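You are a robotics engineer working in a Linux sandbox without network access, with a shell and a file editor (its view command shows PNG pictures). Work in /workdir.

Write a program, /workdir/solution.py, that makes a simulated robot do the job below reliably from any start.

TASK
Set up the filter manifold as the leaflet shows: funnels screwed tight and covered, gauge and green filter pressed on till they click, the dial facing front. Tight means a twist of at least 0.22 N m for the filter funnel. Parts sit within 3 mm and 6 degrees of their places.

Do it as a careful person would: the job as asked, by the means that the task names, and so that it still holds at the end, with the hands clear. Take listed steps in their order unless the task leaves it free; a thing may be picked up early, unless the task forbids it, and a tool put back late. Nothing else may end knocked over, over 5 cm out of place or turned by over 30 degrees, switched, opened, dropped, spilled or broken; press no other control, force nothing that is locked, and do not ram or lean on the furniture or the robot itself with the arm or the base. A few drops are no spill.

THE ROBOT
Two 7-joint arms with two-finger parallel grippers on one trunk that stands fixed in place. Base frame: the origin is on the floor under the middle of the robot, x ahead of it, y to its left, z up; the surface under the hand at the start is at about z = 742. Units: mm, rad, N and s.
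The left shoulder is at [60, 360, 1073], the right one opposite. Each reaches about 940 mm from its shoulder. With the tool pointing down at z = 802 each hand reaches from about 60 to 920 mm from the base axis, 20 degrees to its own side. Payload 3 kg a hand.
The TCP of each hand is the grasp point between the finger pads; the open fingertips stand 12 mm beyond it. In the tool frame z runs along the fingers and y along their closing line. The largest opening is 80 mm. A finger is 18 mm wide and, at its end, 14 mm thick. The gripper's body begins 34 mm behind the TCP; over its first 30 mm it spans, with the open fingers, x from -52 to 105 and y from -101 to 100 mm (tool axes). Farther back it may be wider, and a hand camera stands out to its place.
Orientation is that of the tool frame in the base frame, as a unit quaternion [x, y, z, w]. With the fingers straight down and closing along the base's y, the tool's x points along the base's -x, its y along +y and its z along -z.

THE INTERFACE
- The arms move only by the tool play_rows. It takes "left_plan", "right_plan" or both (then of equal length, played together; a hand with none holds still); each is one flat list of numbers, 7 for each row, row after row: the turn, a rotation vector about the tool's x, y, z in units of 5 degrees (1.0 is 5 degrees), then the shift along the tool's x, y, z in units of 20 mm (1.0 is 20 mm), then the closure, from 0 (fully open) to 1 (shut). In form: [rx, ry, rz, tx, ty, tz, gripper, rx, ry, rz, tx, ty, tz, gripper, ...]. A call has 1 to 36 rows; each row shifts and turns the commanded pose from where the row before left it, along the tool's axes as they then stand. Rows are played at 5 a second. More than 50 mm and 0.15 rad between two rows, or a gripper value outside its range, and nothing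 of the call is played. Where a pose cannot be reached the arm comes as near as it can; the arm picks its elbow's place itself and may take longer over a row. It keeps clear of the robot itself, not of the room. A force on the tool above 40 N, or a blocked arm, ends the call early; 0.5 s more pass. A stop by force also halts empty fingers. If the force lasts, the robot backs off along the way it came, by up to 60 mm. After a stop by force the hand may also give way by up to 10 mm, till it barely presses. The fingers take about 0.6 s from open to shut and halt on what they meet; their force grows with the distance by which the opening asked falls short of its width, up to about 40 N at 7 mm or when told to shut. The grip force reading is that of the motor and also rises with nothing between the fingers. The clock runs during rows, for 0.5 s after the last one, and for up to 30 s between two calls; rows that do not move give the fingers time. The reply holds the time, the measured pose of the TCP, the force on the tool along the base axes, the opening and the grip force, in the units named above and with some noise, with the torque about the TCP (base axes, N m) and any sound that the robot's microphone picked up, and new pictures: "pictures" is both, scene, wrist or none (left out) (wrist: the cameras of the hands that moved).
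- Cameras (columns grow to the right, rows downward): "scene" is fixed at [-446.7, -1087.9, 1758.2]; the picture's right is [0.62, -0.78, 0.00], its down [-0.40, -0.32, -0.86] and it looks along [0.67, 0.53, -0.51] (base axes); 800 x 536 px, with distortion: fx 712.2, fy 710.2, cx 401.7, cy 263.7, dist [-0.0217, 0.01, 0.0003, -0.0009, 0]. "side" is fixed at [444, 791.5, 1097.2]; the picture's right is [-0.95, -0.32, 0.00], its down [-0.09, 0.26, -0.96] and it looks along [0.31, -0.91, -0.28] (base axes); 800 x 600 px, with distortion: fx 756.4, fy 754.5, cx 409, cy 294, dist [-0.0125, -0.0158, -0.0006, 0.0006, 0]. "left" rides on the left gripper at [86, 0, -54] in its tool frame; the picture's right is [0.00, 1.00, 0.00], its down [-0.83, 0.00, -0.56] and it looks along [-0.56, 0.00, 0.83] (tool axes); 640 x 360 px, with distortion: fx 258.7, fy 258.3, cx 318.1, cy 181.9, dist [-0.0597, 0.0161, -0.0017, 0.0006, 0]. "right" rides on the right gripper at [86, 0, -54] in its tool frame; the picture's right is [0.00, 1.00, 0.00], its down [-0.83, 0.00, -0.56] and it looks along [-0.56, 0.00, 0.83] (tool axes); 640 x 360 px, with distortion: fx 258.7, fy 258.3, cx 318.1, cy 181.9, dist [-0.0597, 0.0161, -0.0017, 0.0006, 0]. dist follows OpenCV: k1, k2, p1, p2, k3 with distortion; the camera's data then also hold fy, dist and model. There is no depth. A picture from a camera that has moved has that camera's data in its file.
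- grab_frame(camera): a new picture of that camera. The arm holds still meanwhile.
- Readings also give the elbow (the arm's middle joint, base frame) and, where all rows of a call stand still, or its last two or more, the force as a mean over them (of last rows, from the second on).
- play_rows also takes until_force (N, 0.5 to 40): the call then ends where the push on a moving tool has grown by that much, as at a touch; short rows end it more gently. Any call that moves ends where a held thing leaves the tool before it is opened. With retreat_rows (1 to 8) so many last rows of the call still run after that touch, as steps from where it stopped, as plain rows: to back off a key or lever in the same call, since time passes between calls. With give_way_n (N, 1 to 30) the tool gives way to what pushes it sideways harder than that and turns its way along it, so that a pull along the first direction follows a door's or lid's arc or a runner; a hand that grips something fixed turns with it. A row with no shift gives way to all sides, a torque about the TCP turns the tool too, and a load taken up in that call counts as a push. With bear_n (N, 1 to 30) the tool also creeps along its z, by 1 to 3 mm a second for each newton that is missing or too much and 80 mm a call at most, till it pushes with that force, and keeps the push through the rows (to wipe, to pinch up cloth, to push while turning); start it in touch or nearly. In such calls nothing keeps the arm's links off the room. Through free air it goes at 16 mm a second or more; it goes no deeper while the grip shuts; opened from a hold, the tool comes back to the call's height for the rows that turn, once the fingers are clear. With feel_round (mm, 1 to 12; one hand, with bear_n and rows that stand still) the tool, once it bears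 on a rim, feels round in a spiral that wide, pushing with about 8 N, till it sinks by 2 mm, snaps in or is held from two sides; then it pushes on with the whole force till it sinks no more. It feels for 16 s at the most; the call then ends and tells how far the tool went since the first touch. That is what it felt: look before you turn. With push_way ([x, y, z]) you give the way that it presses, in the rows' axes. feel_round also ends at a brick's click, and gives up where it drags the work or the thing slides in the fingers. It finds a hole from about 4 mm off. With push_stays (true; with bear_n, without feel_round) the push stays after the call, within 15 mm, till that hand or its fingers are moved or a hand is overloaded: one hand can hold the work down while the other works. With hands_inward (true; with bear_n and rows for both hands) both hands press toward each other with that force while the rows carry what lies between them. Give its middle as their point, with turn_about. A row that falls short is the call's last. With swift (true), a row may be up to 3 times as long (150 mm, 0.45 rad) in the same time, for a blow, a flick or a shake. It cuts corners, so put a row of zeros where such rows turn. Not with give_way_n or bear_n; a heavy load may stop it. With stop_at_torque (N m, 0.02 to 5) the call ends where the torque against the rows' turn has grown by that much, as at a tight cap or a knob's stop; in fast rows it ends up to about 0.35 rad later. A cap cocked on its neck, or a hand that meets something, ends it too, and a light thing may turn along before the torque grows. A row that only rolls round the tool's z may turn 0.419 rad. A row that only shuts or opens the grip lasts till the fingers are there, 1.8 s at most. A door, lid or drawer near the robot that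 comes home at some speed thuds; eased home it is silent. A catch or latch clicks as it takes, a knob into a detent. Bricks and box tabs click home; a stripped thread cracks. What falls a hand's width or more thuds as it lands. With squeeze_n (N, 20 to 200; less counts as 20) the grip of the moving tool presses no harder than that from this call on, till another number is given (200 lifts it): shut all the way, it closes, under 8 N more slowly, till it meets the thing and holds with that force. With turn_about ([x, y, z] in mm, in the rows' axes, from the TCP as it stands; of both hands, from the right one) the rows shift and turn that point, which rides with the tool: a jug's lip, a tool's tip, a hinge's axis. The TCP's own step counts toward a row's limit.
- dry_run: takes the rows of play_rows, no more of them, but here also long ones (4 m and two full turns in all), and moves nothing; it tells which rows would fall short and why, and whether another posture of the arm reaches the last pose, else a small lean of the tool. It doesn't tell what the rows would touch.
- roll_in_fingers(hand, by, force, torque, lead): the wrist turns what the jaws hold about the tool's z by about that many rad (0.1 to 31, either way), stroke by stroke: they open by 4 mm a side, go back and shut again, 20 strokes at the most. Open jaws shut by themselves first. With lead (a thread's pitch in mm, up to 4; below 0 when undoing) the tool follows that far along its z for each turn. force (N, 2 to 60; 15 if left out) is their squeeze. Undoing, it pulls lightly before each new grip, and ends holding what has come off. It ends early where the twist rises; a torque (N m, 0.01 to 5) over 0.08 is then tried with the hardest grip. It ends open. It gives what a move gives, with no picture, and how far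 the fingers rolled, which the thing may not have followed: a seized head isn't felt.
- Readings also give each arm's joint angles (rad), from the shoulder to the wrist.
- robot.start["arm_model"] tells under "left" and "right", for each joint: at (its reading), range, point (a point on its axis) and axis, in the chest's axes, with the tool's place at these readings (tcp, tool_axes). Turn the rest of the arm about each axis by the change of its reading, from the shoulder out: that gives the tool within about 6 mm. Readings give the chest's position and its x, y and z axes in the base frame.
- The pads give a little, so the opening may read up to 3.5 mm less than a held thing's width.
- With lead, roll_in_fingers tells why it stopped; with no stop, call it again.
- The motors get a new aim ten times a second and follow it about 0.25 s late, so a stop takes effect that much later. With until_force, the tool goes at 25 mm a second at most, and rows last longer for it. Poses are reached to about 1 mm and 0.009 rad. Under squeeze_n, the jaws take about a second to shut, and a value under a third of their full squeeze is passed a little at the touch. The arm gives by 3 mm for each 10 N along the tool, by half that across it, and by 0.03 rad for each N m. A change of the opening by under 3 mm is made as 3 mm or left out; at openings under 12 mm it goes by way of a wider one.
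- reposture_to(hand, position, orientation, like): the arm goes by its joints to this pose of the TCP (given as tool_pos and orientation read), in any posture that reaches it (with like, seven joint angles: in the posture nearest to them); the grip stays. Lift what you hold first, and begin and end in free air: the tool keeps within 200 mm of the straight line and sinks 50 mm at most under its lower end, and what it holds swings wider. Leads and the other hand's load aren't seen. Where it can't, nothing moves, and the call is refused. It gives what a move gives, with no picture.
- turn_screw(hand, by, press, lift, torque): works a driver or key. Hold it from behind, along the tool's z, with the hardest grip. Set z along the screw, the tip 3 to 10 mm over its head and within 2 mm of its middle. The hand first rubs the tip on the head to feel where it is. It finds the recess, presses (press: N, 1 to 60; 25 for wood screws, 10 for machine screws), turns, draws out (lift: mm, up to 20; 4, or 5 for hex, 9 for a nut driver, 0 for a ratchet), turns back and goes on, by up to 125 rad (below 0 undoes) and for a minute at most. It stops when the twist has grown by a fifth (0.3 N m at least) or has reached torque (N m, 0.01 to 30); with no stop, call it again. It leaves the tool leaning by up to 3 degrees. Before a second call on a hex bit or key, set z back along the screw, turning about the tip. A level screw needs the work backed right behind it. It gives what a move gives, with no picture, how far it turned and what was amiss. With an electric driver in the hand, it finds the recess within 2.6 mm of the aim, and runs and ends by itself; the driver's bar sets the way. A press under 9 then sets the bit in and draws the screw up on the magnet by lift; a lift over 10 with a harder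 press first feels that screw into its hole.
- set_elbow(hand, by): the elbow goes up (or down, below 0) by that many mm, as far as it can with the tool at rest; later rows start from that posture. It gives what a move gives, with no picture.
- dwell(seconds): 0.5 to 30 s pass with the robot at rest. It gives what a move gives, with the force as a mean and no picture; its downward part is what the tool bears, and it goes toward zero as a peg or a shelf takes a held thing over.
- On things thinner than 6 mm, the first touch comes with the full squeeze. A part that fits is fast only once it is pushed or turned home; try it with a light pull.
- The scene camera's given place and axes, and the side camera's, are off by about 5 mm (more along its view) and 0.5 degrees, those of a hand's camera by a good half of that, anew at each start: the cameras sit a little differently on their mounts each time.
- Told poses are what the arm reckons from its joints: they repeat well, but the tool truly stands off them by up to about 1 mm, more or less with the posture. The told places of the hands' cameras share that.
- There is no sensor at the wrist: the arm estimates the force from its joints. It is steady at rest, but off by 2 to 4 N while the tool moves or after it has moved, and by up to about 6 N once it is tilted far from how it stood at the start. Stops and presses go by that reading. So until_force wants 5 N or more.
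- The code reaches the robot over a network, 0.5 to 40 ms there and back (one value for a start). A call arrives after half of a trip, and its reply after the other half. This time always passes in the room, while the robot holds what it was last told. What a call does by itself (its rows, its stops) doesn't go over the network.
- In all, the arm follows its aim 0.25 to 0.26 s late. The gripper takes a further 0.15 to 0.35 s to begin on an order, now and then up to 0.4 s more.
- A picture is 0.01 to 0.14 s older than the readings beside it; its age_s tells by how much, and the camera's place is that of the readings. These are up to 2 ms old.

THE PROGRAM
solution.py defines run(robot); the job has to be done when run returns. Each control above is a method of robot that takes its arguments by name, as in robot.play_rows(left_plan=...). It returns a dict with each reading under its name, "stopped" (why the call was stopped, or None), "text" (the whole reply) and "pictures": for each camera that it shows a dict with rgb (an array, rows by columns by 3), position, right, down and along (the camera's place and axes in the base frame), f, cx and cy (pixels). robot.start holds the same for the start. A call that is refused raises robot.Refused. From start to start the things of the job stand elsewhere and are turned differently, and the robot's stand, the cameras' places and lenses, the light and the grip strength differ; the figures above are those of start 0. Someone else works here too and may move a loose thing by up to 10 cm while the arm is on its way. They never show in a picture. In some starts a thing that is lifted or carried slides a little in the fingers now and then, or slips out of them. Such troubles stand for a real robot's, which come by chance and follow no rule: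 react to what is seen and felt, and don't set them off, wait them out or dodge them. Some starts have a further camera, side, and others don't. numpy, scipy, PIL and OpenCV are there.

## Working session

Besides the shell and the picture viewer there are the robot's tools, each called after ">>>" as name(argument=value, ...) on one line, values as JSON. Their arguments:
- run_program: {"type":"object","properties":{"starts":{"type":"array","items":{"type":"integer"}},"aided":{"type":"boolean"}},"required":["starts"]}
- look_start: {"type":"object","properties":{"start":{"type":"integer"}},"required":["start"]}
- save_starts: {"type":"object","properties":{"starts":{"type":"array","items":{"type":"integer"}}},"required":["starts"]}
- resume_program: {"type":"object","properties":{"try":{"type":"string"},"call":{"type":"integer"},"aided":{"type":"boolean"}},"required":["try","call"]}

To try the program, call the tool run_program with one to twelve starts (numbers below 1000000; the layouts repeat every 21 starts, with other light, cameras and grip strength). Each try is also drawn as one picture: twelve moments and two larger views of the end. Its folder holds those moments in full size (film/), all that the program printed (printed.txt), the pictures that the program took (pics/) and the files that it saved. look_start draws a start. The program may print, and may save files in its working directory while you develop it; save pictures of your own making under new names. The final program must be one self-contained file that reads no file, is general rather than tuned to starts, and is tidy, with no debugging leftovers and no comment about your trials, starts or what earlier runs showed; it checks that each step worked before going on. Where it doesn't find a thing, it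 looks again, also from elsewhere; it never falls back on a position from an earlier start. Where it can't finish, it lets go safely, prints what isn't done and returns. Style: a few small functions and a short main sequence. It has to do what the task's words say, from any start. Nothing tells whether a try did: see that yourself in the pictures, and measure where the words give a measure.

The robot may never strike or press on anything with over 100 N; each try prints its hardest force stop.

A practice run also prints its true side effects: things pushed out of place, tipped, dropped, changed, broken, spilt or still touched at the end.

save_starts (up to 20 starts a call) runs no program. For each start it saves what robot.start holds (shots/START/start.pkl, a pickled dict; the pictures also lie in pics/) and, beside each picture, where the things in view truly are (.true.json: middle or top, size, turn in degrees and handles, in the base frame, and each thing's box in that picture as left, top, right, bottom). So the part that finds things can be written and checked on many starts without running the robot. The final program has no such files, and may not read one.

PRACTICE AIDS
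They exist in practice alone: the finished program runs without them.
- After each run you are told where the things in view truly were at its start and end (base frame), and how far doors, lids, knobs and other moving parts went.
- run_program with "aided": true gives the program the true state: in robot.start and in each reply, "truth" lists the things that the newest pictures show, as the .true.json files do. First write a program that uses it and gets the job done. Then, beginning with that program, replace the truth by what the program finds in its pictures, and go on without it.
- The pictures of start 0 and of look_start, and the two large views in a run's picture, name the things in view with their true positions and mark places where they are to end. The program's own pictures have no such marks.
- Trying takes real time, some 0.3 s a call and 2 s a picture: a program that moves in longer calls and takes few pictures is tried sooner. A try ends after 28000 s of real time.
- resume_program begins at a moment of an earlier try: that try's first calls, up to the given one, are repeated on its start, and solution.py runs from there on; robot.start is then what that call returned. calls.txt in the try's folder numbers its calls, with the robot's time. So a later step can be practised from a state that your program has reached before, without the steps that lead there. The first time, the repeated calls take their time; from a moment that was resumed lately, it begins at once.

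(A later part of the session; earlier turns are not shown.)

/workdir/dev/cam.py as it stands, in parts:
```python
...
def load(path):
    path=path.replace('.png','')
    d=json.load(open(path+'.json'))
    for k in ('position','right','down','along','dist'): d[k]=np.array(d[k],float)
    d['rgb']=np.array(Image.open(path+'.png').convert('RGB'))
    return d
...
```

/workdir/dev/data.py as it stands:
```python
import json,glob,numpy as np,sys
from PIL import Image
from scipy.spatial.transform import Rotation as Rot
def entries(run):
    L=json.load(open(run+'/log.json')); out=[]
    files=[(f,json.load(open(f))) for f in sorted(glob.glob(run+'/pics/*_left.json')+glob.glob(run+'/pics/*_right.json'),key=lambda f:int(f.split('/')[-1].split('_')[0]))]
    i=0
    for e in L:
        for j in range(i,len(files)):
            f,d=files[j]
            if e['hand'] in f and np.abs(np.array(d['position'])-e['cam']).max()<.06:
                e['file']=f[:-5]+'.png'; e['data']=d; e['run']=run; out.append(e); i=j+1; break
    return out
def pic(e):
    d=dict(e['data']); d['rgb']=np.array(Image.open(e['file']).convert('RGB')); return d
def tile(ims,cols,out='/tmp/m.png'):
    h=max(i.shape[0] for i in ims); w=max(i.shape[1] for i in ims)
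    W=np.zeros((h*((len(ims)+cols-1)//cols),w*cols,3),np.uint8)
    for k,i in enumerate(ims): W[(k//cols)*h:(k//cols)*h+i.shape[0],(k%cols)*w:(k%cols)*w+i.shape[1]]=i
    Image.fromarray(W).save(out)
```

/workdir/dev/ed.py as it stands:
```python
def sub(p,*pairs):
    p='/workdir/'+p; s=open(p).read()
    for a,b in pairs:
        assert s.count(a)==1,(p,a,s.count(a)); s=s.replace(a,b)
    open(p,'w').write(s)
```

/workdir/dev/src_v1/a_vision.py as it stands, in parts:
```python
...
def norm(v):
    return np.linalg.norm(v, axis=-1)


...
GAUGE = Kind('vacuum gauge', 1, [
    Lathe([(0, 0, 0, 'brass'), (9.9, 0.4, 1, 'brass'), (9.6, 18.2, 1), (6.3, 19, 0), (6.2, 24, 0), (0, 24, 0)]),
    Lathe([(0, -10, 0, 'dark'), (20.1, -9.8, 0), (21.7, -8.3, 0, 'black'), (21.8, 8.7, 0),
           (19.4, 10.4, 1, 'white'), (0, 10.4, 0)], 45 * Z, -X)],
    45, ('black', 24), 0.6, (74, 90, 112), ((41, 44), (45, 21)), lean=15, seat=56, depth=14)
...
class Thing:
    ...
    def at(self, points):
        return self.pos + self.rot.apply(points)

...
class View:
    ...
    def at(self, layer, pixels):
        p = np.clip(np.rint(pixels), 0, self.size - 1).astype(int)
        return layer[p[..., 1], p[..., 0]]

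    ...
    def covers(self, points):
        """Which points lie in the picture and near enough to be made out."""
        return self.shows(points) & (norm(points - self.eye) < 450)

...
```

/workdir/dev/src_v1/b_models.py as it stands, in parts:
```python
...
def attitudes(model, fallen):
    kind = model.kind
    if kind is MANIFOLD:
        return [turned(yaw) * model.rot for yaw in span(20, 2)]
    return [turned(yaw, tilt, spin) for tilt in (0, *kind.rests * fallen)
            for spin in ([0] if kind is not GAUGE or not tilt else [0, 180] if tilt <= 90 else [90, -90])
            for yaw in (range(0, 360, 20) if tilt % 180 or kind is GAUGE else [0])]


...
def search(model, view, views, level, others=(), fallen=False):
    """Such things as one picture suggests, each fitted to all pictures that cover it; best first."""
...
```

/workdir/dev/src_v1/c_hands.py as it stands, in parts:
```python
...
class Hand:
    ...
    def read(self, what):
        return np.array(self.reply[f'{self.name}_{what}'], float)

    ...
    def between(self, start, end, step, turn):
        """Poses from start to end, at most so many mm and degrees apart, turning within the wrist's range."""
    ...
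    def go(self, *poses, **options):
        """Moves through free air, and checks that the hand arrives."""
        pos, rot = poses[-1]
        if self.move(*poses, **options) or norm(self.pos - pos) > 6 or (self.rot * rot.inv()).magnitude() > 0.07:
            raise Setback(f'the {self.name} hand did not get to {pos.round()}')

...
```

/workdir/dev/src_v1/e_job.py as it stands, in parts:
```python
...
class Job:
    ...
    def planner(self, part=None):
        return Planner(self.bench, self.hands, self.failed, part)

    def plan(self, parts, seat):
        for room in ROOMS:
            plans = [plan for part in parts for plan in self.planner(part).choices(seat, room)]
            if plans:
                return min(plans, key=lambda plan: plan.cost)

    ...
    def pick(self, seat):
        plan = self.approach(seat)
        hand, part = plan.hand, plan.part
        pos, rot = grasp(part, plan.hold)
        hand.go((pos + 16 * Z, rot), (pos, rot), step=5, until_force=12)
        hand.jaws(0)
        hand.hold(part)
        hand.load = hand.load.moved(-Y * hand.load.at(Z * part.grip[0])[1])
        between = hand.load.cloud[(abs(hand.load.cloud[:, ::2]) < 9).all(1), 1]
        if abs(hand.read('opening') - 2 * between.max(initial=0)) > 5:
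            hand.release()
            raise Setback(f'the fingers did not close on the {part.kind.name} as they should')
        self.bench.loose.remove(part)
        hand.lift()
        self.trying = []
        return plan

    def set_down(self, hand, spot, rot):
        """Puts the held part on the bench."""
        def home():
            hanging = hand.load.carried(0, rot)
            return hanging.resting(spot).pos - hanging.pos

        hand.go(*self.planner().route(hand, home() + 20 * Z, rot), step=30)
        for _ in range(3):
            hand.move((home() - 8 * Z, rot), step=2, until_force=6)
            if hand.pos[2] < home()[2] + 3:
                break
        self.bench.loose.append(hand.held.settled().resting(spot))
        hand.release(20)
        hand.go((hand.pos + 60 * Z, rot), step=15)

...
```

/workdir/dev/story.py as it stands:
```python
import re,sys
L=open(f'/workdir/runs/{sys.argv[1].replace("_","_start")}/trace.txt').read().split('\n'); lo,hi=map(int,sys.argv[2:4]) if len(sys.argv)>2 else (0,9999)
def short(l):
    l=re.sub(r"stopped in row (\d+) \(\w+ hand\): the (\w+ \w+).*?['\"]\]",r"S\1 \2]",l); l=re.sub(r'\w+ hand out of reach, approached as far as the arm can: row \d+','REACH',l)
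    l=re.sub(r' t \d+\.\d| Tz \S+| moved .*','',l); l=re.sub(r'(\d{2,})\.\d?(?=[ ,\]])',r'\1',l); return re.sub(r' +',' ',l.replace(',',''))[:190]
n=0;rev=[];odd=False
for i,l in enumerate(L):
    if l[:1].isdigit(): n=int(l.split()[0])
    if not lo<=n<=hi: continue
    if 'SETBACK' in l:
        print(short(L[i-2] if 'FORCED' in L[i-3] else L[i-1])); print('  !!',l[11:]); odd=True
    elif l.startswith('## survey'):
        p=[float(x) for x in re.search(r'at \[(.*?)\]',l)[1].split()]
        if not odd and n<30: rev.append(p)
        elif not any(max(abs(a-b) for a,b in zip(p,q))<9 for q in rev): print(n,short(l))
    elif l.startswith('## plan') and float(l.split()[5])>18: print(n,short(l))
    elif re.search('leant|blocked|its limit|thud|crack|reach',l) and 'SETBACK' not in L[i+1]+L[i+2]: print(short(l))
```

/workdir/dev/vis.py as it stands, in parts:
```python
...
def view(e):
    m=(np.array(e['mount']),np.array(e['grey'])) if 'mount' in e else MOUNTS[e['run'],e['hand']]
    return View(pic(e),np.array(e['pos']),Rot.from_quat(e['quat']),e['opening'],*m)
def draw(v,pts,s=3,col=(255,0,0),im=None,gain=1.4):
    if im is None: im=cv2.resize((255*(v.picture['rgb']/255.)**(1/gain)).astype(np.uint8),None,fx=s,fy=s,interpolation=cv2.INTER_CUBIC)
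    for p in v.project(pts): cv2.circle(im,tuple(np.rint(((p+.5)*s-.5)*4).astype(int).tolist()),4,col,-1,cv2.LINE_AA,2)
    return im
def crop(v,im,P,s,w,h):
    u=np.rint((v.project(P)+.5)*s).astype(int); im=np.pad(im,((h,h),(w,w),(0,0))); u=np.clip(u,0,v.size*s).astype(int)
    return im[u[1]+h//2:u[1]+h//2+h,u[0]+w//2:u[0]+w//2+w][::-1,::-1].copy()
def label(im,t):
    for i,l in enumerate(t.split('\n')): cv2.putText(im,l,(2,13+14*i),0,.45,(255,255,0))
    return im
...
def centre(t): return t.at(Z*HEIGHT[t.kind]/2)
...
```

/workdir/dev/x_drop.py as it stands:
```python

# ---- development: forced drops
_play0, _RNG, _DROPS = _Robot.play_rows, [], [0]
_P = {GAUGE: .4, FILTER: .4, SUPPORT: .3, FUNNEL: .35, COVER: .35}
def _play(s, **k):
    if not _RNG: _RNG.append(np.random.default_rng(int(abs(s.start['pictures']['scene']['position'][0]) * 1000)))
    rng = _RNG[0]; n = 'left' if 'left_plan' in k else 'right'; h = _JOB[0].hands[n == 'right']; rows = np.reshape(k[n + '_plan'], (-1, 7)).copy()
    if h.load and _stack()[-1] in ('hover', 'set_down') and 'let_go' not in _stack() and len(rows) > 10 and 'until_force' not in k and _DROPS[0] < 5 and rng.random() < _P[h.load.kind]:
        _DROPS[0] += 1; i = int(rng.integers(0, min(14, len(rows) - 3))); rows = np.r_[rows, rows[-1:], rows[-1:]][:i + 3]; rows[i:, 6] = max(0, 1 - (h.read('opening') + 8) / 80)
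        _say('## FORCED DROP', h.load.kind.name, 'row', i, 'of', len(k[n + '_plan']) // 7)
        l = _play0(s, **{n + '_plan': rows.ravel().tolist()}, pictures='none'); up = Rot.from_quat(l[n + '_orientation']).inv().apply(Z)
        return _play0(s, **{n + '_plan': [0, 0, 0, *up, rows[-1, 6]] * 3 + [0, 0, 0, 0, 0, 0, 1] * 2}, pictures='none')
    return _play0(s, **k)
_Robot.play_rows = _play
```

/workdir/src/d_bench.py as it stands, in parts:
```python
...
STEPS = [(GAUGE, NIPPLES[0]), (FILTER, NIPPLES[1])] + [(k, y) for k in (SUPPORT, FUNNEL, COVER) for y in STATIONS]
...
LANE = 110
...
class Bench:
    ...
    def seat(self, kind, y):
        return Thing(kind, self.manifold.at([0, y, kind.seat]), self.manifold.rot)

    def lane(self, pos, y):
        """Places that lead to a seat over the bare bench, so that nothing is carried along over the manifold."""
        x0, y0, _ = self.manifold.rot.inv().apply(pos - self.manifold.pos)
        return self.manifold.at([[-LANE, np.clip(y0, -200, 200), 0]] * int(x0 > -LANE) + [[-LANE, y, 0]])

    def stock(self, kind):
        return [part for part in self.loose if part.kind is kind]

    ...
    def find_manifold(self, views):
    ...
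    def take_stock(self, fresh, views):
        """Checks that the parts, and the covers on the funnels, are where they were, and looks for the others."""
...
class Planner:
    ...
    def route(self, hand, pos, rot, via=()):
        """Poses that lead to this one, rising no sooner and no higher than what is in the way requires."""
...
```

```bash
cd /workdir && python3 - <<'E'
exec(open('dev/ed.py').read())
sub('src/e_job.py',("hand.go(*self.planner().route(hand, home() + 20 * Z, rot), step=30)","hand.go(*self.planner().route(hand, home() + 20 * Z, rot, self.bench.lane(hand.pos)), step=30)"))
sub('src/d_bench.py',('''    def lane(self, pos, y):
        """Places that lead to a seat over the bare bench, so that nothing is carried along over the manifold."""
        x0, y0, _ = self.manifold.rot.inv().apply(pos - self.manifold.pos)
        return self.manifold.at([[-LANE, np.clip(y0, -200, 200), 0]] * int(x0 > -LANE) + [[-LANE, y, 0]])
''','''    def lane(self, pos, *stops):
        """Places that lead out in front of the manifold and along it, so that nothing is carried along over it."""
        x, y, _ = self.manifold.rot.inv().apply(pos - self.manifold.pos)
        entry = [np.clip(y, -200, 200)] if x > -LANE else []
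        return [self.manifold.at([-LANE, stop, 0]) for stop in (*entry, *stops)]
'''))
E
sed -i 's/_DROPS\[0\] < 5/_DROPS[0] < 4/' dev/x_drop.py; dev/build.sh dev/x_drop.py
```

```text
1292 solution.py
```

>>> run_program(starts=[160,161,162,163,164,165], aided=true)

```text
start 160: the program ran to its end; ended at 1121 s after 410 calls; force stops 0; side effects: none; picture: runs/027_start160/film.png
truly, at the start (base frame, mm): membrane support middle [629.0, 275.0, 750.0], turned -90.0 degrees; funnel cover middle [650.0, -466.0, 751.0], turned -89.0 degrees; membrane support middle [729.0, 276.0, 750.0], turned -90.0 degrees; funnel cover middle [750.0, -464.0, 751.0], turned -89.0 degrees; membrane support middle [829.0, 276.0, 750.0], turned -90.0 degrees; funnel cover middle [850.0, -461.0, 751.0], turned -89.0 degrees; filter funnel middle [647.0, -356.0, 776.0], turned -89.0 degrees; filter funnel middle [747.0, -354.0, 776.0], turned -89.0 degrees; filter funnel middle [847.0, -351.0, 776.0], turned -89.0 degrees; vacuum gauge middle [665.0, 170.0, 770.0], turned -90.0 degrees; pump guard filter middle [795.0, 171.0, 760.0], turned -90.0 degrees; green plug middle [596.0, 414.0, 740.0], turned 1.0 degrees; white plug middle [631.0, 415.0, 740.0], turned 1.0 degrees; membrane tray middle [730.0, 221.0, 743.0], turned -90.0 degrees; red plug middle [664.0, 415.0, 740.0], turned 1.0 degrees; yellow plug middle [695.0, 416.0, 740.0], turned 1.0 degrees
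truly, at the end (base frame, mm): membrane support middle [818.0, -13.0, 819.0], turned -134.0 degrees; funnel cover middle [819.0, -13.0, 900.0], turned -60.0 degrees; membrane support middle [818.0, -178.0, 819.0], turned 59.0 degrees; funnel cover middle [818.0, -95.0, 900.0], turned -68.0 degrees; membrane support middle [818.0, -95.0, 819.0], turned -103.0 degrees; funnel cover middle [819.0, -176.0, 900.0], turned -72.0 degrees; filter funnel middle [818.0, -13.0, 852.0], turned -24.0 degrees; filter funnel middle [819.0, -177.0, 852.0], turned 0.0 degrees; filter funnel middle [819.0, -95.0, 852.0], turned -31.0 degrees; vacuum gauge middle [818.0, 57.0, 822.0], turned -89.0 degrees; pump guard filter middle [819.0, -247.0, 812.0], turned -60.0 degrees; white plug middle [631.0, 415.0, 740.0], turned 1.0 degrees; red plug middle [664.0, 415.0, 740.0], turned 1.0 degrees; bench fermenter middle [769.0, 580.0, 815.0], turned -89.0 degrees; green plug middle [596.0, 414.0, 740.0], turned 1.0 degrees; yellow plug middle [695.0, 416.0, 740.0], turned 1.0 degrees
Looking again: the membrane support slipped out of the fingers.
Looking again: the membrane support slipped out of the fingers.
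Looking again: the filter funnel slipped out of the fingers.
Looking again: the filter funnel slipped out of the fingers.

start 161: the program ran to its end; ended at 2427 s after 609 calls; force stops 0; side effects: fm green lead b on the floor; fm white lead b on the floor; fm red lead b on the floor; fm red lead b was pushed out of place; fm white lead b was pushed out of place; fm yellow lead b was pushed out of place; picture: runs/027_start161/film.png
truly, at the start (base frame, mm): membrane support middle [658.0, 236.0, 755.0], turned -93.0 degrees; funnel cover middle [591.0, -501.0, 755.0], turned -94.0 degrees; membrane support middle [758.0, 231.0, 755.0], turned -93.0 degrees; funnel cover middle [691.0, -508.0, 755.0], turned -94.0 degrees; membrane support middle [857.0, 225.0, 755.0], turned -93.0 degrees; funnel cover middle [790.0, -514.0, 755.0], turned -94.0 degrees; filter funnel middle [598.0, -391.0, 781.0], turned -94.0 degrees; filter funnel middle [698.0, -398.0, 781.0], turned -94.0 degrees; filter funnel middle [798.0, -405.0, 781.0], turned -94.0 degrees; vacuum gauge middle [687.0, 129.0, 774.0], turned -93.0 degrees; pump guard filter middle [817.0, 122.0, 765.0], turned -93.0 degrees; green plug middle [624.0, 381.0, 744.0], turned -3.0 degrees; membrane tray middle [754.0, 176.0, 747.0], turned -93.0 degrees; white plug middle [659.0, 379.0, 744.0], turned -3.0 degrees; funnel tray middle [694.0, -453.0, 744.0], turned -94.0 degrees; red plug middle [692.0, 377.0, 744.0], turned -3.0 degrees
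truly, at the end (base frame, mm): membrane support middle [589.0, -125.0, 755.0], turned 33.0 degrees; funnel cover middle [591.0, -501.0, 755.0], turned -94.0 degrees; membrane support middle [524.0, -49.0, 755.0], turned 38.0 degrees; funnel cover middle [691.0, -508.0, 755.0], turned -94.0 degrees; membrane support middle [459.0, 28.0, 755.0], turned 30.0 degrees; funnel cover middle [790.0, -514.0, 755.0], turned -94.0 degrees; filter funnel middle [598.0, -391.0, 781.0], turned -94.0 degrees; filter funnel middle [698.0, -398.0, 781.0], turned -94.0 degrees; filter funnel middle [798.0, -405.0, 781.0], turned -94.0 degrees; vacuum gauge middle [655.0, -73.0, 774.0], turned -125.0 degrees; pump guard filter middle [562.0, 69.0, 765.0], turned 40.0 degrees; yellow plug middle [635.0, 434.0, 744.0], turned -41.0 degrees; blue plug middle [675.0, 445.0, 744.0], turned -54.0 degrees; bench fermenter middle [809.0, 533.0, 819.0], turned -93.0 degrees; funnel tray middle [694.0, -453.0, 744.0], turned -94.0 degrees; teal t-shirt middle [693.0, -750.0, 787.0], its own corners (two of the hem, then the upper outer ends) [[853.0, -714.0, 784.0], [848.0, -805.0, 785.0], [743.0, -853.0, 786.0], [754.0, -652.0, 786.0]], the middle of its top edge [876.0, -760.0, 778.0], 28% lying open
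Looking again: the vacuum gauge slipped out of the fingers.
Looking again: the vacuum gauge slipped out of the fingers.
Looking again: no vacuum gauge could be taken.
Looking again: the vacuum gauge slipped out of the fingers.
Looking again: the right hand did not get to [716. -39. 753.].
Looking again: the left hand did not get to [716. -40. 751.].
Looking again: the right hand did not get to [716. -40. 751.].
Looking again: the right hand did not get to [716. -39. 751.].
Looking again: the vacuum gauge is not where it was.
Looking again: the vacuum gauge slipped out of the fingers.
Looking again: the vacuum gauge is not where it was.
Looking again: the vacuum gauge slipped out of the fingers.
Looking again: the vacuum gauge is not where it was.
Looking again: the vacuum gauge is not where it was.
Looking again: the vacuum gauge is not where it was.
Looking again: the vacuum gauge is not where it was.
Not done: the vacuum gauge at 152 mm from the middle of the manifold.
Not done: the green filter at -152 mm from the middle of the manifold.
Not done: the membrane support at 81.5 mm from the middle of the manifold.
Not done: the membrane support at 0 mm from the middle of the manifold.
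Not done: the membrane support at -81.5 mm from the middle of the manifold.
Not done: the filter funnel at 81.5 mm from the middle of the manifold.
Not done: the filter funnel at 0 mm from the middle of the manifold.
Not done: the filter funnel at -81.5 mm from the middle of the manifold.
Not done: the funnel cover at 81.5 mm from the middle of the manifold.
Not done: the funnel cover at 0 mm from the middle of the manifold.
Not done: the funnel cover at -81.5 mm from the middle of the manifold.

start 162: the program ran to its end; ended at 1278 s after 501 calls; force stops 0; side effects: none; picture: runs/027_start162/film.png
truly, at the start (base frame, mm): membrane support middle [647.0, 302.0, 761.0], turned -88.0 degrees; funnel cover middle [669.0, -455.0, 762.0], turned -88.0 degrees; membrane support middle [747.0, 306.0, 761.0], turned -88.0 degrees; funnel cover middle [769.0, -451.0, 762.0], turned -88.0 degrees; membrane support middle [847.0, 310.0, 761.0], turned -88.0 degrees; funnel cover middle [869.0, -448.0, 762.0], turned -88.0 degrees; filter funnel middle [665.0, -345.0, 787.0], turned -88.0 degrees; filter funnel middle [765.0, -341.0, 787.0], turned -88.0 degrees; filter funnel middle [865.0, -338.0, 787.0], turned -88.0 degrees; vacuum gauge middle [686.0, 199.0, 781.0], turned -88.0 degrees; pump guard filter middle [816.0, 204.0, 771.0], turned -88.0 degrees; membrane tray middle [749.0, 251.0, 754.0], turned -88.0 degrees; green plug middle [590.0, 426.0, 751.0], turned 3.0 degrees; white plug middle [625.0, 428.0, 751.0], turned 3.0 degrees; red plug middle [658.0, 430.0, 751.0], turned 3.0 degrees; yellow plug middle [689.0, 431.0, 751.0], turned 3.0 degrees
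truly, at the end (base frame, mm): membrane support middle [816.0, -160.0, 830.0], turned -31.0 degrees; funnel cover middle [830.0, 4.0, 911.0], turned -73.0 degrees; membrane support middle [829.0, 4.0, 830.0], turned -122.0 degrees; funnel cover middle [823.0, -78.0, 911.0], turned -73.0 degrees; membrane support middle [823.0, -78.0, 830.0], turned -126.0 degrees; funnel cover middle [816.0, -159.0, 911.0], turned -77.0 degrees; filter funnel middle [829.0, 4.0, 863.0], turned -38.0 degrees; filter funnel middle [822.0, -77.0, 863.0], turned -84.0 degrees; filter funnel middle [816.0, -159.0, 863.0], turned 9.0 degrees; vacuum gauge middle [835.0, 74.0, 833.0], turned -95.0 degrees; pump guard filter middle [810.0, -229.0, 823.0], turned -44.0 degrees; red plug middle [658.0, 430.0, 751.0], turned 3.0 degrees; white plug middle [625.0, 428.0, 751.0], turned 3.0 degrees; yellow plug middle [689.0, 431.0, 751.0], turned 3.0 degrees; green plug middle [590.0, 426.0, 751.0], turned 3.0 degrees; bench fermenter middle [758.0, 598.0, 826.0], turned -87.0 degrees
Looking again: the green filter slipped out of the fingers.
Looking again: the green filter slipped out of the fingers.
Looking again: the green filter slipped out of the fingers.
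Looking again: the membrane support slipped out of the fingers.
Looking again: the manifold is not where it was.

start 163: the program ran to its end; ended at 217 s after 53 calls; force stops 0; side effects: none; picture: runs/027_start163/film.png
truly, at the start (base frame, mm): membrane support middle [611.0, 296.0, 753.0], turned -93.0 degrees; funnel cover middle [663.0, -459.0, 753.0], turned -89.0 degrees; membrane support middle [711.0, 291.0, 753.0], turned -93.0 degrees; funnel cover middle [763.0, -456.0, 753.0], turned -89.0 degrees; membrane support middle [811.0, 286.0, 753.0], turned -93.0 degrees; funnel cover middle [863.0, -454.0, 753.0], turned -89.0 degrees; filter funnel middle [661.0, -349.0, 779.0], turned -89.0 degrees; filter funnel middle [761.0, -347.0, 779.0], turned -89.0 degrees; filter funnel middle [861.0, -344.0, 779.0], turned -89.0 degrees; vacuum gauge middle [641.0, 189.0, 772.0], turned -93.0 degrees; pump guard filter middle [771.0, 183.0, 763.0], turned -93.0 degrees; green plug middle [588.0, 420.0, 742.0], turned 1.0 degrees; white plug middle [623.0, 421.0, 742.0], turned 1.0 degrees; red plug middle [656.0, 421.0, 742.0], turned 1.0 degrees; membrane tray middle [709.0, 236.0, 745.0], turned -93.0 degrees; filter manifold middle [815.0, -85.0, 780.0], turned -89.0 degrees
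truly, at the end (base frame, mm): membrane support middle [611.0, 296.0, 753.0], turned -93.0 degrees; funnel cover middle [663.0, -459.0, 753.0], turned -89.0 degrees; membrane support middle [711.0, 291.0, 753.0], turned -93.0 degrees; funnel cover middle [763.0, -456.0, 753.0], turned -89.0 degrees; membrane support middle [811.0, 286.0, 753.0], turned -93.0 degrees; funnel cover middle [863.0, -454.0, 753.0], turned -89.0 degrees; filter funnel middle [661.0, -349.0, 779.0], turned -89.0 degrees; filter funnel middle [761.0, -347.0, 779.0], turned -89.0 degrees; filter funnel middle [861.0, -344.0, 779.0], turned -89.0 degrees; vacuum gauge middle [755.0, 23.0, 766.0], turned 173.0 degrees; pump guard filter middle [771.0, 183.0, 763.0], turned -93.0 degrees; red plug middle [656.0, 421.0, 742.0], turned 1.0 degrees; white plug middle [623.0, 421.0, 742.0], turned 1.0 degrees; bench fermenter middle [760.0, 587.0, 817.0], turned -89.0 degrees; yellow plug middle [687.0, 422.0, 742.0], turned 1.0 degrees; green plug middle [588.0, 420.0, 742.0], turned 1.0 degrees
Looking again: the vacuum gauge slipped out of the fingers.
Not done: the vacuum gauge at 152 mm from the middle of the manifold.
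Not done: the green filter at -152 mm from the middle of the manifold.
Not done: the membrane support at 81.5 mm from the middle of the manifold.
Not done: the membrane support at 0 mm from the middle of the manifold.
Not done: the membrane support at -81.5 mm from the middle of the manifold.
Not done: the filter funnel at 81.5 mm from the middle of the manifold.
Not done: the filter funnel at 0 mm from the middle of the manifold.
Not done: the filter funnel at -81.5 mm from the middle of the manifold.
Not done: the funnel cover at 81.5 mm from the middle of the manifold.
Not done: the funnel cover at 0 mm from the middle of the manifold.
Not done: the funnel cover at -81.5 mm from the middle of the manifold.

start 164: the program ran to its end; ended at 1101 s after 396 calls; force stops 0; side effects: none; picture: runs/027_start164/film.png
truly, at the start (base frame, mm): membrane support middle [632.0, 292.0, 756.0], turned -89.0 degrees; funnel cover middle [648.0, -453.0, 756.0], turned -90.0 degrees; membrane support middle [732.0, 294.0, 756.0], turned -89.0 degrees; funnel cover middle [748.0, -452.0, 756.0], turned -90.0 degrees; membrane support middle [832.0, 296.0, 756.0], turned -89.0 degrees; funnel cover middle [848.0, -452.0, 756.0], turned -90.0 degrees; filter funnel middle [648.0, -343.0, 782.0], turned -90.0 degrees; filter funnel middle [748.0, -342.0, 782.0], turned -90.0 degrees; filter funnel middle [848.0, -342.0, 782.0], turned -90.0 degrees; vacuum gauge middle [669.0, 188.0, 775.0], turned -89.0 degrees; pump guard filter middle [799.0, 190.0, 766.0], turned -89.0 degrees; filter manifold middle [807.0, -82.0, 783.0], turned -90.0 degrees; funnel tray middle [748.0, -397.0, 745.0], turned -90.0 degrees; green plug middle [589.0,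 427.0, 745.0], turned 0.0 degrees; membrane tray middle [733.0, 239.0, 748.0], turned -89.0 degrees; white plug middle [625.0, 427.0, 745.0], turned 0.0 degrees
truly, at the end (base frame, mm): membrane support middle [806.0, -2.0, 825.0], turned -135.0 degrees; funnel cover middle [806.0, -1.0, 905.0], turned -70.0 degrees; membrane support middle [804.0, -165.0, 825.0], turned -178.0 degrees; funnel cover middle [806.0, -83.0, 905.0], turned -75.0 degrees; membrane support middle [805.0, -83.0, 825.0], turned -144.0 degrees; funnel cover middle [805.0, -165.0, 905.0], turned -76.0 degrees; filter funnel middle [806.0, -1.0, 858.0], turned -28.0 degrees; filter funnel middle [806.0, -83.0, 858.0], turned 0.0 degrees; filter funnel middle [805.0, -165.0, 858.0], turned 23.0 degrees; vacuum gauge middle [807.0, 69.0, 828.0], turned -91.0 degrees; pump guard filter middle [804.0, -235.0, 818.0], turned 39.0 degrees; white plug middle [625.0, 427.0, 745.0], turned 0.0 degrees; red plug middle [658.0, 427.0, 745.0], turned 0.0 degrees; yellow plug middle [688.0, 427.0, 745.0], turned 0.0 degrees; green plug middle [589.0, 427.0, 745.0], turned 0.0 degrees; bench fermenter middle [765.0, 591.0, 820.0], turned -90.0 degrees
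Looking again: the green filter slipped out of the fingers.
Looking again: the green filter slipped out of the fingers.
Looking again: the membrane support slipped out of the fingers.
Looking again: the membrane support slipped out of the fingers.

start 165: the program ran to its end; ended at 1231 s after 420 calls; force stops 0; side effects: none; picture: runs/027_start165/film.png
truly, at the start (base frame, mm): membrane support middle [637.0, 272.0, 764.0], turned -93.0 degrees; funnel cover middle [635.0, -482.0, 765.0], turned -92.0 degrees; membrane support middle [737.0, 267.0, 764.0], turned -93.0 degrees; funnel cover middle [735.0, -485.0, 765.0], turned -92.0 degrees; membrane support middle [837.0, 262.0, 764.0], turned -93.0 degrees; funnel cover middle [835.0, -488.0, 765.0], turned -92.0 degrees; filter funnel middle [638.0, -372.0, 790.0], turned -92.0 degrees; filter funnel middle [738.0, -375.0, 790.0], turned -92.0 degrees; filter funnel middle [838.0, -378.0, 790.0], turned -92.0 degrees; vacuum gauge middle [666.0, 166.0, 784.0], turned -93.0 degrees; pump guard filter middle [796.0, 159.0, 774.0], turned -93.0 degrees; filter manifold middle [806.0, -117.0, 791.0], turned -92.0 degrees; green plug middle [607.0, 400.0, 754.0], turned -2.0 degrees; membrane tray middle [734.0, 212.0, 757.0], turned -93.0 degrees; white plug middle [642.0, 399.0, 754.0], turned -2.0 degrees; red plug middle [675.0, 397.0, 754.0], turned -2.0 degrees
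truly, at the end (base frame, mm): membrane support middle [809.0, -36.0, 833.0], turned -53.0 degrees; funnel cover middle [804.0, -201.0, 914.0], turned -79.0 degrees; membrane support middle [805.0, -118.0, 833.0], turned -68.0 degrees; funnel cover middle [807.0, -118.0, 914.0], turned -79.0 degrees; membrane support middle [803.0, -200.0, 833.0], turned -84.0 degrees; funnel cover middle [810.0, -37.0, 914.0], turned -75.0 degrees; filter funnel middle [809.0, -36.0, 866.0], turned -31.0 degrees; filter funnel middle [806.0, -118.0, 866.0], turned 3.0 degrees; filter funnel middle [803.0, -200.0, 866.0], turned 34.0 degrees; vacuum gauge middle [811.0, 34.0, 836.0], turned -92.0 degrees; pump guard filter middle [801.0, -270.0, 827.0], turned -58.0 degrees; bench fermenter middle [788.0, 557.0, 829.0], turned -92.0 degrees; white plug middle [642.0, 399.0, 754.0], turned -2.0 degrees; green plug middle [607.0, 400.0, 754.0], turned -2.0 degrees; red plug middle [675.0, 397.0, 754.0], turned -2.0 degrees; yellow plug middle [706.0, 396.0, 754.0], turned -2.0 degrees
Looking again: the vacuum gauge slipped out of the fingers.
Looking again: the vacuum gauge slipped out of the fingers.
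Looking again: the vacuum gauge slipped out of the fingers.
Looking again: the green filter slipped out of the fingers.
```

```bash
cd /workdir && cp dev/final_v1.py solution.py && python3 dev/story.py 027_161 0 330 | cut -c1-170 | head -70; echo; python3 dev/story.py 027_163
```

```text
18 install.hover l [707 17 819] -3/24/0 F [1.0 4.7 0.3] o 51 j0.5 
  !! the vacuum gauge slipped out of the fingers
41 ## survey gauge s 0.91 at [720 -8. 746] tilt 90 yaw -89 ERR [-0.4 -0. -0.6] tilt 90 yaw 181.0
41 ## plan vacuum gauge left 29 -179/-45/0 > -3/45/0 None
48 install.hover l [711 -8.7 816] -100/-5/0 F [0.7 1.0 -1.7] o 51 j0.2 
  !! the vacuum gauge slipped out of the fingers
71 ## survey gauge s 0.90 at [733 31 753] tilt 105 yaw 76 ERR [-1.7 0.6 -1.1] tilt 105 yaw 248.0
75 approach.rake l [678 22 763] -14/15/0 F [-0.5 0.2 0.7] o 0.0 j0.3 
  !! no vacuum gauge could be taken
97 ## survey gauge s 0.95 at [664 37 744] tilt 90 yaw -78 ERR [-0.9 -1. -2.5] tilt 90 yaw 191.0
97 ## plan vacuum gauge left 37 -168/-45/4 > -3/45/0 None
104 install.hover l [809 11 889] -3/45/1 F [0.8 1.1 -0.2] o 0.0 j0.7 ['heard: thud thud thud thud']
  !! the vacuum gauge slipped out of the fingers
137 ## survey support s 1.18 at [ 585 -120 754] tilt 0 ERR [-0.9 0.2 -0.1] tilt 0
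137 ## survey filter s 1.30 at [556 71 766 ] tilt 0 ERR [-0.6 -0.1 1. ] tilt 0
137 ## survey support s 1.10 at [521 -45 755] tilt 0 ERR [-0.5 -0.8 0.1] tilt 0
137 ## survey gauge s 0.85 at [711 -33 751 ] tilt 90 yaw -145 ERR [-0.9 -0.8 0. ] tilt 90 yaw 125.0
137 ## plan vacuum gauge right 102 -55/-20/2 > 147/45/0 [ 651 -101 736]
140 pick r [717 -39 766] -55/-20/1 F [-1.0 -0.7 2.3] o 67 j0.5 ["S8 force on]
  !! the right hand did not get to [716. -39. 753.]
174 ## survey support s 1.18 at [ 585 -120 754] tilt 0 ERR [-0.9 0.2 -0.2] tilt 0
174 ## survey filter s 1.30 at [556 71 765] tilt 0 ERR [-0.7 -0.2 0.8] tilt 0
174 ## survey gauge s 0.90 at [711 -33 750] tilt 90 yaw -145 ERR [-0.9 -0.7 -0.1] tilt 90 yaw 125.0
174 ## survey support s 1.11 at [521 -46 755] tilt 0 ERR [-0.6 -1. 0.5] tilt 0
174 ## plan vacuum gauge left 139 -56/0/2 > -123/45/0 [ 651 -102 736]
178 pick l [716 -39 765] -55/0/1 F [1.7 1.2 1.0] o 68 j0.4 ["S7 force on]
  !! the left hand did not get to [716. -40. 751.]
211 ## survey support s 1.18 at [ 585 -120 754] tilt 0 ERR [-0.9 0.3 -0.5] tilt 0
211 ## survey filter s 1.29 at [556 71 765] tilt 0 ERR [-0.8 -0.3 0.6] tilt 0
211 ## survey gauge s 0.86 at [710 -33 751] tilt 90 yaw -145 ERR [-1.1 -0.8 0.5] tilt 90 yaw 125.0
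211 ## survey support s 1.08 at [521 -45 755] tilt 0 ERR [-0.5 -0.7 0.4] tilt 0
211 ## plan vacuum gauge right 140 124/5/-3 > -43/-55/0 [ 651 -101 736]
214 pick r [717 -39 767] 125/5/-1 F [-1.2 -1.1 3.2] o 67 j0.4 ["S7 force on]
  !! the right hand did not get to [716. -40. 751.]
248 ## survey support s 1.17 at [ 585 -121 754] tilt 0 ERR [-0.9 0. -0.4] tilt 0
248 ## survey filter s 1.31 at [556 71 766 ] tilt 0 ERR [-0.7 -0.2 1. ] tilt 0
248 ## survey gauge s 0.92 at [711 -34 751] tilt 90 yaw -145 ERR [-1. -1. 0.5] tilt 90 yaw 125.0
248 ## survey support s 1.08 at [521 -45 755] tilt 0 ERR [-0.4 -0.8 0.3] tilt 0
248 ## plan vacuum gauge right 144 -56/0/1 > 147/45/0 [ 651 -101 736]
251 pick r [716 -38 766] -55/0/1 F [0.3 -0.7 2.6] o 67 j0.7 ["S7 force on]
  !! the right hand did not get to [716. -39. 751.]
285 ## survey support s 1.15 at [ 585 -120 754] tilt 0 ERR [-0.6 0.2 -0.9] tilt 0
285 ## survey filter s 1.29 at [556 71 766] tilt 0 ERR [-0.7 -0.1 1.1] tilt 0
285 ## survey gauge s 0.90 at [711 -33 751] tilt 90 yaw -145 ERR [-0.9 -0.7 0.4] tilt 90 yaw 125.0
285 ## survey support s 1.10 at [521 -45 755] tilt 0 ERR [-0.5 -0.7 0.4] tilt 0
285 ## plan vacuum gauge left 154 -56/0/2 > -128/45/0 [653 -72 736]
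## refind gauge s 0.42 at [711 -33 751] tilt 90 yaw -169 ERR [-0.3 -0.6 0.5] tilt 90 yaw 125.0
  !! the vacuum gauge is not where it was
321 ## survey support s 1.16 at [ 585 -120 754] tilt 0 ERR [-0.9 0.1 -0.1] tilt 0
321 ## survey filter s 1.31 at [556 71 766] tilt 0 ERR [-0.7 -0.2 1.1] tilt 0
321 ## survey support s 1.08 at [521 -45 755] tilt 0 ERR [-0.3 -0.8 0.3] tilt 0
321 ## survey gauge s 0.86 at [711 -33 750] tilt 90 yaw -145 ERR [-0.6 -0.6 -0.1] tilt 90 yaw 125.0
321 ## plan vacuum gauge right 186 124/-45/-1 > -43/-55/0 [ 651 -102 736]
327 set_down r [661 -61 821] 76/-48/-5 F [3.5 2.6 0.1] o 50 j0.8 
  !! the vacuum gauge slipped out of the fingers

18 install.hover l [728 64 888] 1/15/0 F [-0.7 -0.1 1.8] o 51 j0.3 ['heard: thud']
  !! the vacuum gauge slipped out of the fingers
```

View /workdir/runs/027_start161/film.png

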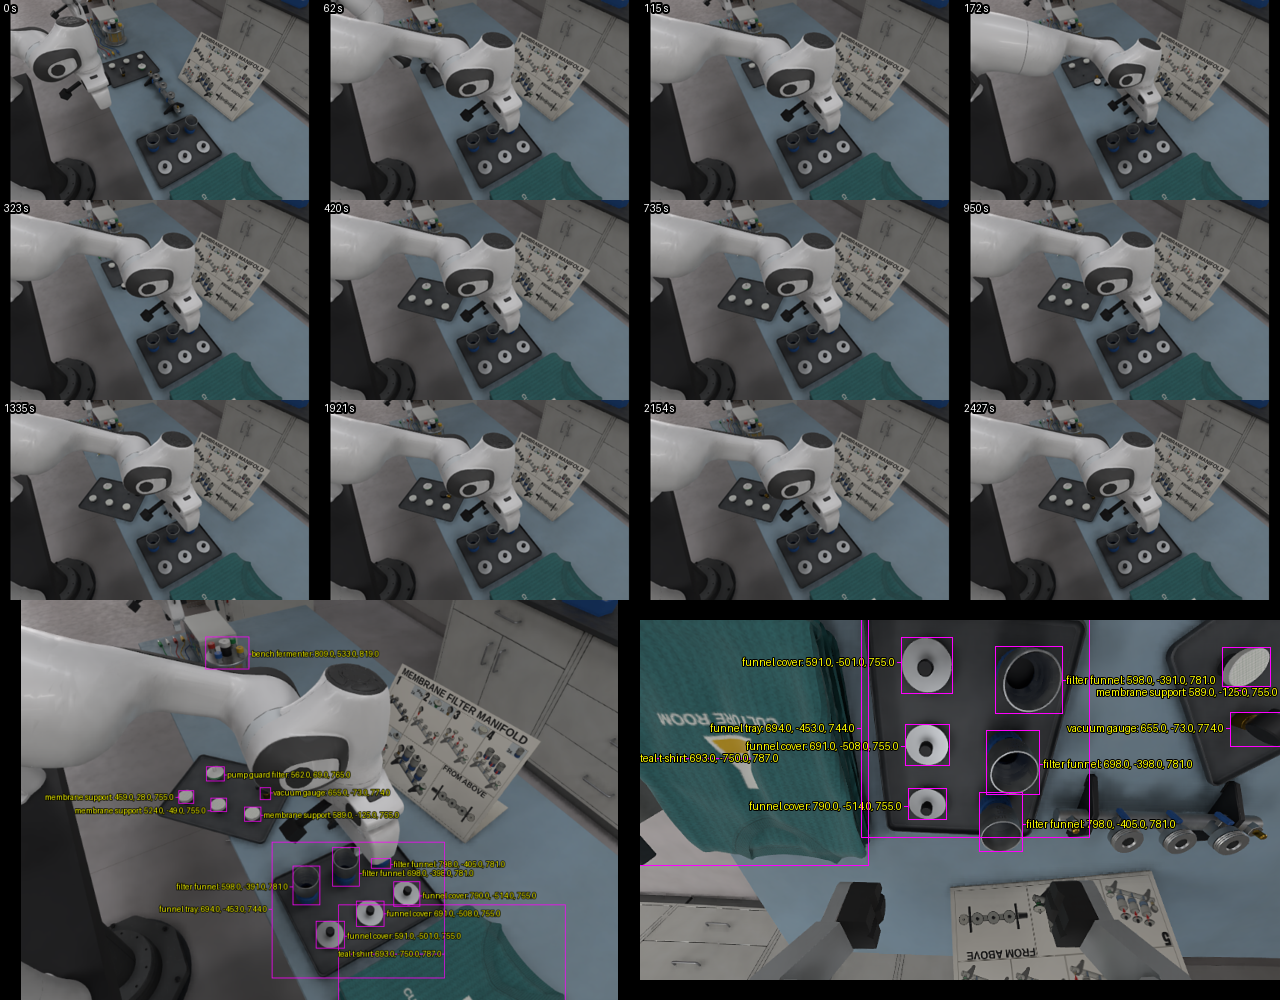

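```bash
cd /workdir && awk '/^98 /{p=1} /^106 /{p=0} p' runs/027_start161/trace.txt | cut -c1-190; python3 - <<'E'
import glob,re,numpy as np,collections
D=collections.defaultdict(list)
for f in sorted(glob.glob('/workdir/runs/02[0-7]*/trace.txt')):
    L=open(f).read().split('\n'); kind=None
    for i,l in enumerate(L):
        if l.startswith('## plan'): kind=l.split()[3]
        if ' pick.lift ' in l and ' pick.jaws ' in L[i-1]:
            F=[np.array(eval(re.search(r'F (\[.*?\])',x)[1])) for x in (L[i-1],l)]
            D[kind].append((F[1][2],F[1][2]-F[0][2],float(re.search(r' o (\S+)',l)[1]),f[14:26],l.split()[0]))
for k,v in D.items():
    a=np.array([x[:2] for x in v]); print(k,len(v),'Fz',np.percentile(a[:,0],[0,1,50,100]),'dFz',np.percentile(a[:,1],[0,1,50,100]).round(1),[(x[0],x[2],x[3],x[4]) for x in sorted(v)[:3]])
print(sorted(x[2] for x in D['gauge']))
E
python3 - <<'E'
import json
L=json.load(open('/workdir/runs/027_start161/log.json'))
print([t for e in L[:3] for t in e['truth'] if 'tray' in t['name']][:1]); print([t for e in L[3:7] for t in e['truth'] if 'funnel tray' in t['name']][:1])
E
cat dev/show.py | head -30
```

```text
98 approach.park r t 343.3 [640.5, -461.2, 1040.1] 0/0/0 F [2.0, 0.0, -1.9] Tz 0.06 o 80.1 j0.2 
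## unwind right [ 0.2  0.2 -0.4  2.   0.1  1.  -0.2] [ 640.5 -461.2 1036.1]
99 pick.approach l t 350.8 [654.0, 34.8, 828.7] -168/-45/4 F [0.9, 0.4, 1.0] Tz 0.08 o 68.0 j0.1 
## refind gauge s 1.18 at [664.7  37.9 748.3] tilt 89 yaw -89.8 ERR [-0.3 -0.1  1.3] tilt 90 yaw 191.0 moved [0.6 0.8 4. ]
100 pick.approach l t 352.0 [654.7, 36.1, 785.3] -168/-45/6 F [1.6, 1.0, 1.7] Tz 0.01 o 68.0 j0.1 
## refind gauge s 1.31 at [664.6  38.4 747.3] tilt 89 yaw -115.9 ERR [-0.4  0.4  0.3] tilt 90 yaw 191.0 moved [-0.1  0.7 -1.1]
101 pick l t 354.2 [654.1, 36.9, 756.2] -169/-45/1 F [0.6, 1.6, 4.4] Tz -0.08 o 68.0 j0.1 
102 pick.jaws l t 359.9 [653.9, 36.1, 756.2] -170/-45/1 F [1.0, 1.9, 4.4] Tz -0.51 o 47.6 j0.1 
103 pick.lift l t 361.4 [655.0, 36.6, 775.7] -169/-45/1 F [2.2, 1.0, -5.1] Tz -0.47 o 47.0 j0.1 
104 install.hover l t 369.9 [809.8, 11.4, 889.4] -3/45/1 F [0.8, 1.1, -0.2] Tz -0.16 o 0.0 j0.7 ['heard: thud, thud, thud, thud']
## SETBACK the vacuum gauge slipped out of the fingers
105 sweep l t 371.8 [809.6, 12.2, 969.4] -3/45/0 F [0.0, 1.7, 0.4] Tz -0.09 o 0.0 j0.6 
gauge 52 Fz [-5.1   -4.641 -1.4    1.7  ] dFz [-10.2  -9.8  -2.6   0.1] [(np.float64(-5.1), 47.0, '027_start161', '103'), (np.float64(-4.2), 20.0, '027_start165', '65'), (np.float64(-3.3), 20.0, '022_start139', '34')]
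filter 60 Fz [-3.3   -3.241 -0.7    2.7  ] dFz [-4.  -3.8 -1.4  0.8] [(np.float64(-3.3), 48.2, '022_start137', '63'), (np.float64(-3.2), 48.5, '023_start150', '45'), (np.float64(-3.0), 48.5, '027_start160', '46')]
support 141 Fz [-3.6  -3.52 -0.7   3.  ] dFz [-4.7 -4.4 -1.3  1.9] [(np.float64(-3.6), 38.4, '023_start145', '160'), (np.float64(-3.6), 38.5, '023_start150', '110'), (np.float64(-3.4), 13.5, '022_start136', '175')]
funnel 80 Fz [-5.6   -5.047 -1.8    1.5  ] dFz [-5.4 -5.4 -2.2  0.4] [(np.float64(-5.6), 58.0, '027_start160', '216'), (np.float64(-4.9), 58.0, '023_start143', '125'), (np.float64(-4.8), 57.7, '027_start160', '235')]
cover 80 Fz [-4.8  -4.01 -0.95  2.2 ] dFz [-4.5 -4.2 -1.4  1.7] [(np.float64(-4.8), 16.8, '023_start150', '272'), (np.float64(-3.8), 17.0, '023_start150', '311'), (np.float64(-3.7), 16.8, '023_start146', '349')]
[20.0, 20.0, 20.0, 40.1, 42.6, 42.8, 42.9, 42.9, 42.9, 42.9, 42.9, 43.0, 43.0, 43.0, 43.0, 43.0, 43.0, 43.0, 43.0, 43.0, 43.0, 43.0, 43.0, 43.1, 43.1, 43.1, 43.1, 43.1, 43.1, 43.1, 43.1, 43.2, 43.2, 43.2, 43.2, 43.2, 43.2, 43.2, 43.2, 43.2, 43.3, 43.3, 43.3, 43.4, 43.4, 43.5, 43.7, 43.7, 43.7, 43.9, 44.0, 47.0]
[{'name': 'membrane tray', 'centre': [754.0, 176.0, 747.0], 'size': [250.0, 320.0, 21.0], 'yaw': -93.0, 'tilt': 0, 'foot_top_z': [737.0, 758.0]}]
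[{'name': 'funnel tray', 'centre': [694.0, -453.0, 744.0], 'size': [250.0, 320.0, 14.0], 'yaw': -94.0, 'tilt': 0, 'foot_top_z': [737.0, 751.0]}]
exec(open('/workdir/dev/vis.py').read())
ims=[]
for a in sys.argv[1:]:
    r,ns=a.split(':'); E=entries(glob.glob('/workdir/runs/'+r.replace('_','_start'))[0])
    for n in ns.split(','):
        e=[e for e in E if e['n']==int(n)][0]; ims.append(label(np.ascontiguousarray((255*(pic(e)['rgb'][::-1,::-1]/255)**.8).astype(np.uint8)),f"{r} {n} {e['tag']}"))
tile(ims,3 if len(ims)>4 or len(ims)==3 else 2)
```

```bash
cd /workdir && cat > dev/t163.py <<'E'
exec(open('/workdir/dev/vis.py').read())
E=entries('/workdir/runs/027_start163')
t=[t for e in E if e['n']>20 for t in e['truth'] if t['name']=='vacuum gauge'][-1]; print(t)
P=np.array(t['centre']); V=[(e,view(e)) for e in E if e['n']>20]; V=sorted([x for x in V if x[1].covers(P)],key=lambda x:norm(x[1].eye-P))[:6]
ims=[label(crop(v,draw(v,np.zeros((0,3)),3),P,3,330,300),str(e['n'])) for e,v in V]
cv2.imwrite('/workdir/dev/g163.png',np.vstack([np.hstack(ims[:3]),np.hstack(ims[3:])])[...,::-1])
E
python3 dev/t163.py; python3 - <<'E'
import glob,collections
C=collections.Counter(); n=0
for r in sorted(glob.glob('/workdir/runs/0*')):
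    if r[14:17] in ('017','018','023','024','025','026'):
        n+=1
        try: C.update(l.strip() for l in open(r+'/printed.txt') if 'slipped' in l)
        except FileNotFoundError: pass
print(n,C)
E
```

```text
{'name': 'vacuum gauge', 'centre': [755.0, 23.0, 766.0], 'size': [44.0, 20.0, 67.0], 'yaw': 173.0, 'tilt': 131, 'foot_top_z': [728.0, 804.0]}
50 Counter({'Looking again: the funnel cover slipped out of the fingers.': 17, 'Looking again: the membrane support slipped out of the fingers.': 13, 'Looking again: the filter funnel slipped out of the fingers.': 4, 'Looking again: the green filter slipped out of the fingers.': 4})
```

View /workdir/dev/g163.png

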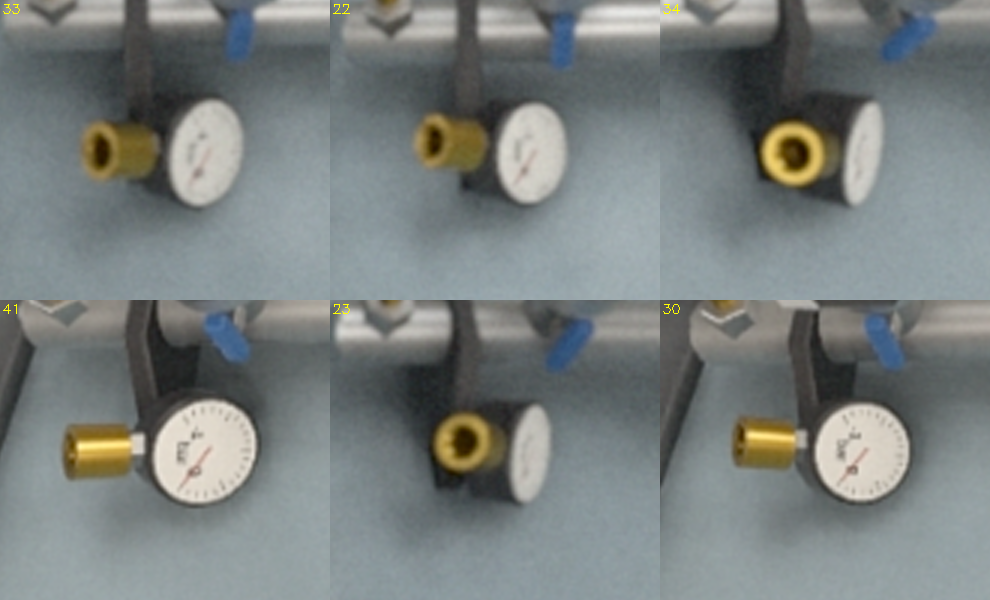

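```bash
cd /workdir && python3 - <<'E'
exec(open('dev/ed.py').read())
sub('src/a_vision.py',("[0, 180] if tilt <= 90 else [90, -90])","range(0, 360, 180 if tilt <= 90 else 90))"))
sub('src/e_job.py',("        if abs(hand.read('opening') - 2 * between.max(initial=0)) > 5:\n","        if not -5 < hand.read('opening') - 2 * between.max(initial=0) < 2.5:\n"))
E
cat > dev/t163b.py <<'E'
exec(open('/workdir/dev/vis.py').read())
class R: start={}
E=entries('/workdir/runs/027_start163'); job=Job(R); b=job.bench
V=[view(e) for e in E if e['tag']=='sweep']
b.find_manifold(V[:7]); b.take_stock(V[:7],V[:7]); b.laid_out,b.first_views=list(b.loose),V[:7]
b.loose=[p for p in b.loose if p.kind is not GAUGE]
for k in (1,2,3):
    t=time.time(); b.take_stock(V[7*k:7*k+7],V[7:7*k+7]); print(k,[(centre(p),p.tilt,p.score) for p in b.stock(GAUGE)],time.time()-t)
    if b.stock(GAUGE):
        p=job.plan(b.stock(GAUGE),b.seat(*STEPS[0])); print(p and (p.cost,p.hand.name,p.spot))
E
python3 dev/t163b.py
cat > dev/t_width.py <<'E'
import glob,re,collections
D=collections.defaultdict(list)
for f in sorted(glob.glob('/workdir/runs/0[12]*/trace.txt')):
    if f[14:17]<'019': continue
    for l in open(f):
        if l.startswith('## refind '): kind=l.split()[2]; tilt=int(re.search(r'tilt (\d+)',l)[1])
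        if ' pick.jaws ' in l: D[kind,tilt//20*20].append(float(re.search(r' o (\S+)',l)[1]))
for k in sorted(D): v=sorted(D[k]); print(k,len(v),v[:2],v[-3:])
E
python3 dev/t_width.py
```

```text
Still running in the background as job /tmp/bash_jobs.1000/6077f61812d6 (pid 9195).Traceback (most recent call last):
  File "<stdin>", line 2, in <module>
  File "<string>", line 4, in sub
AssertionError: ('/workdir/src/a_vision.py', '[0, 180] if tilt <= 90 else [90, -90])', 0)
```

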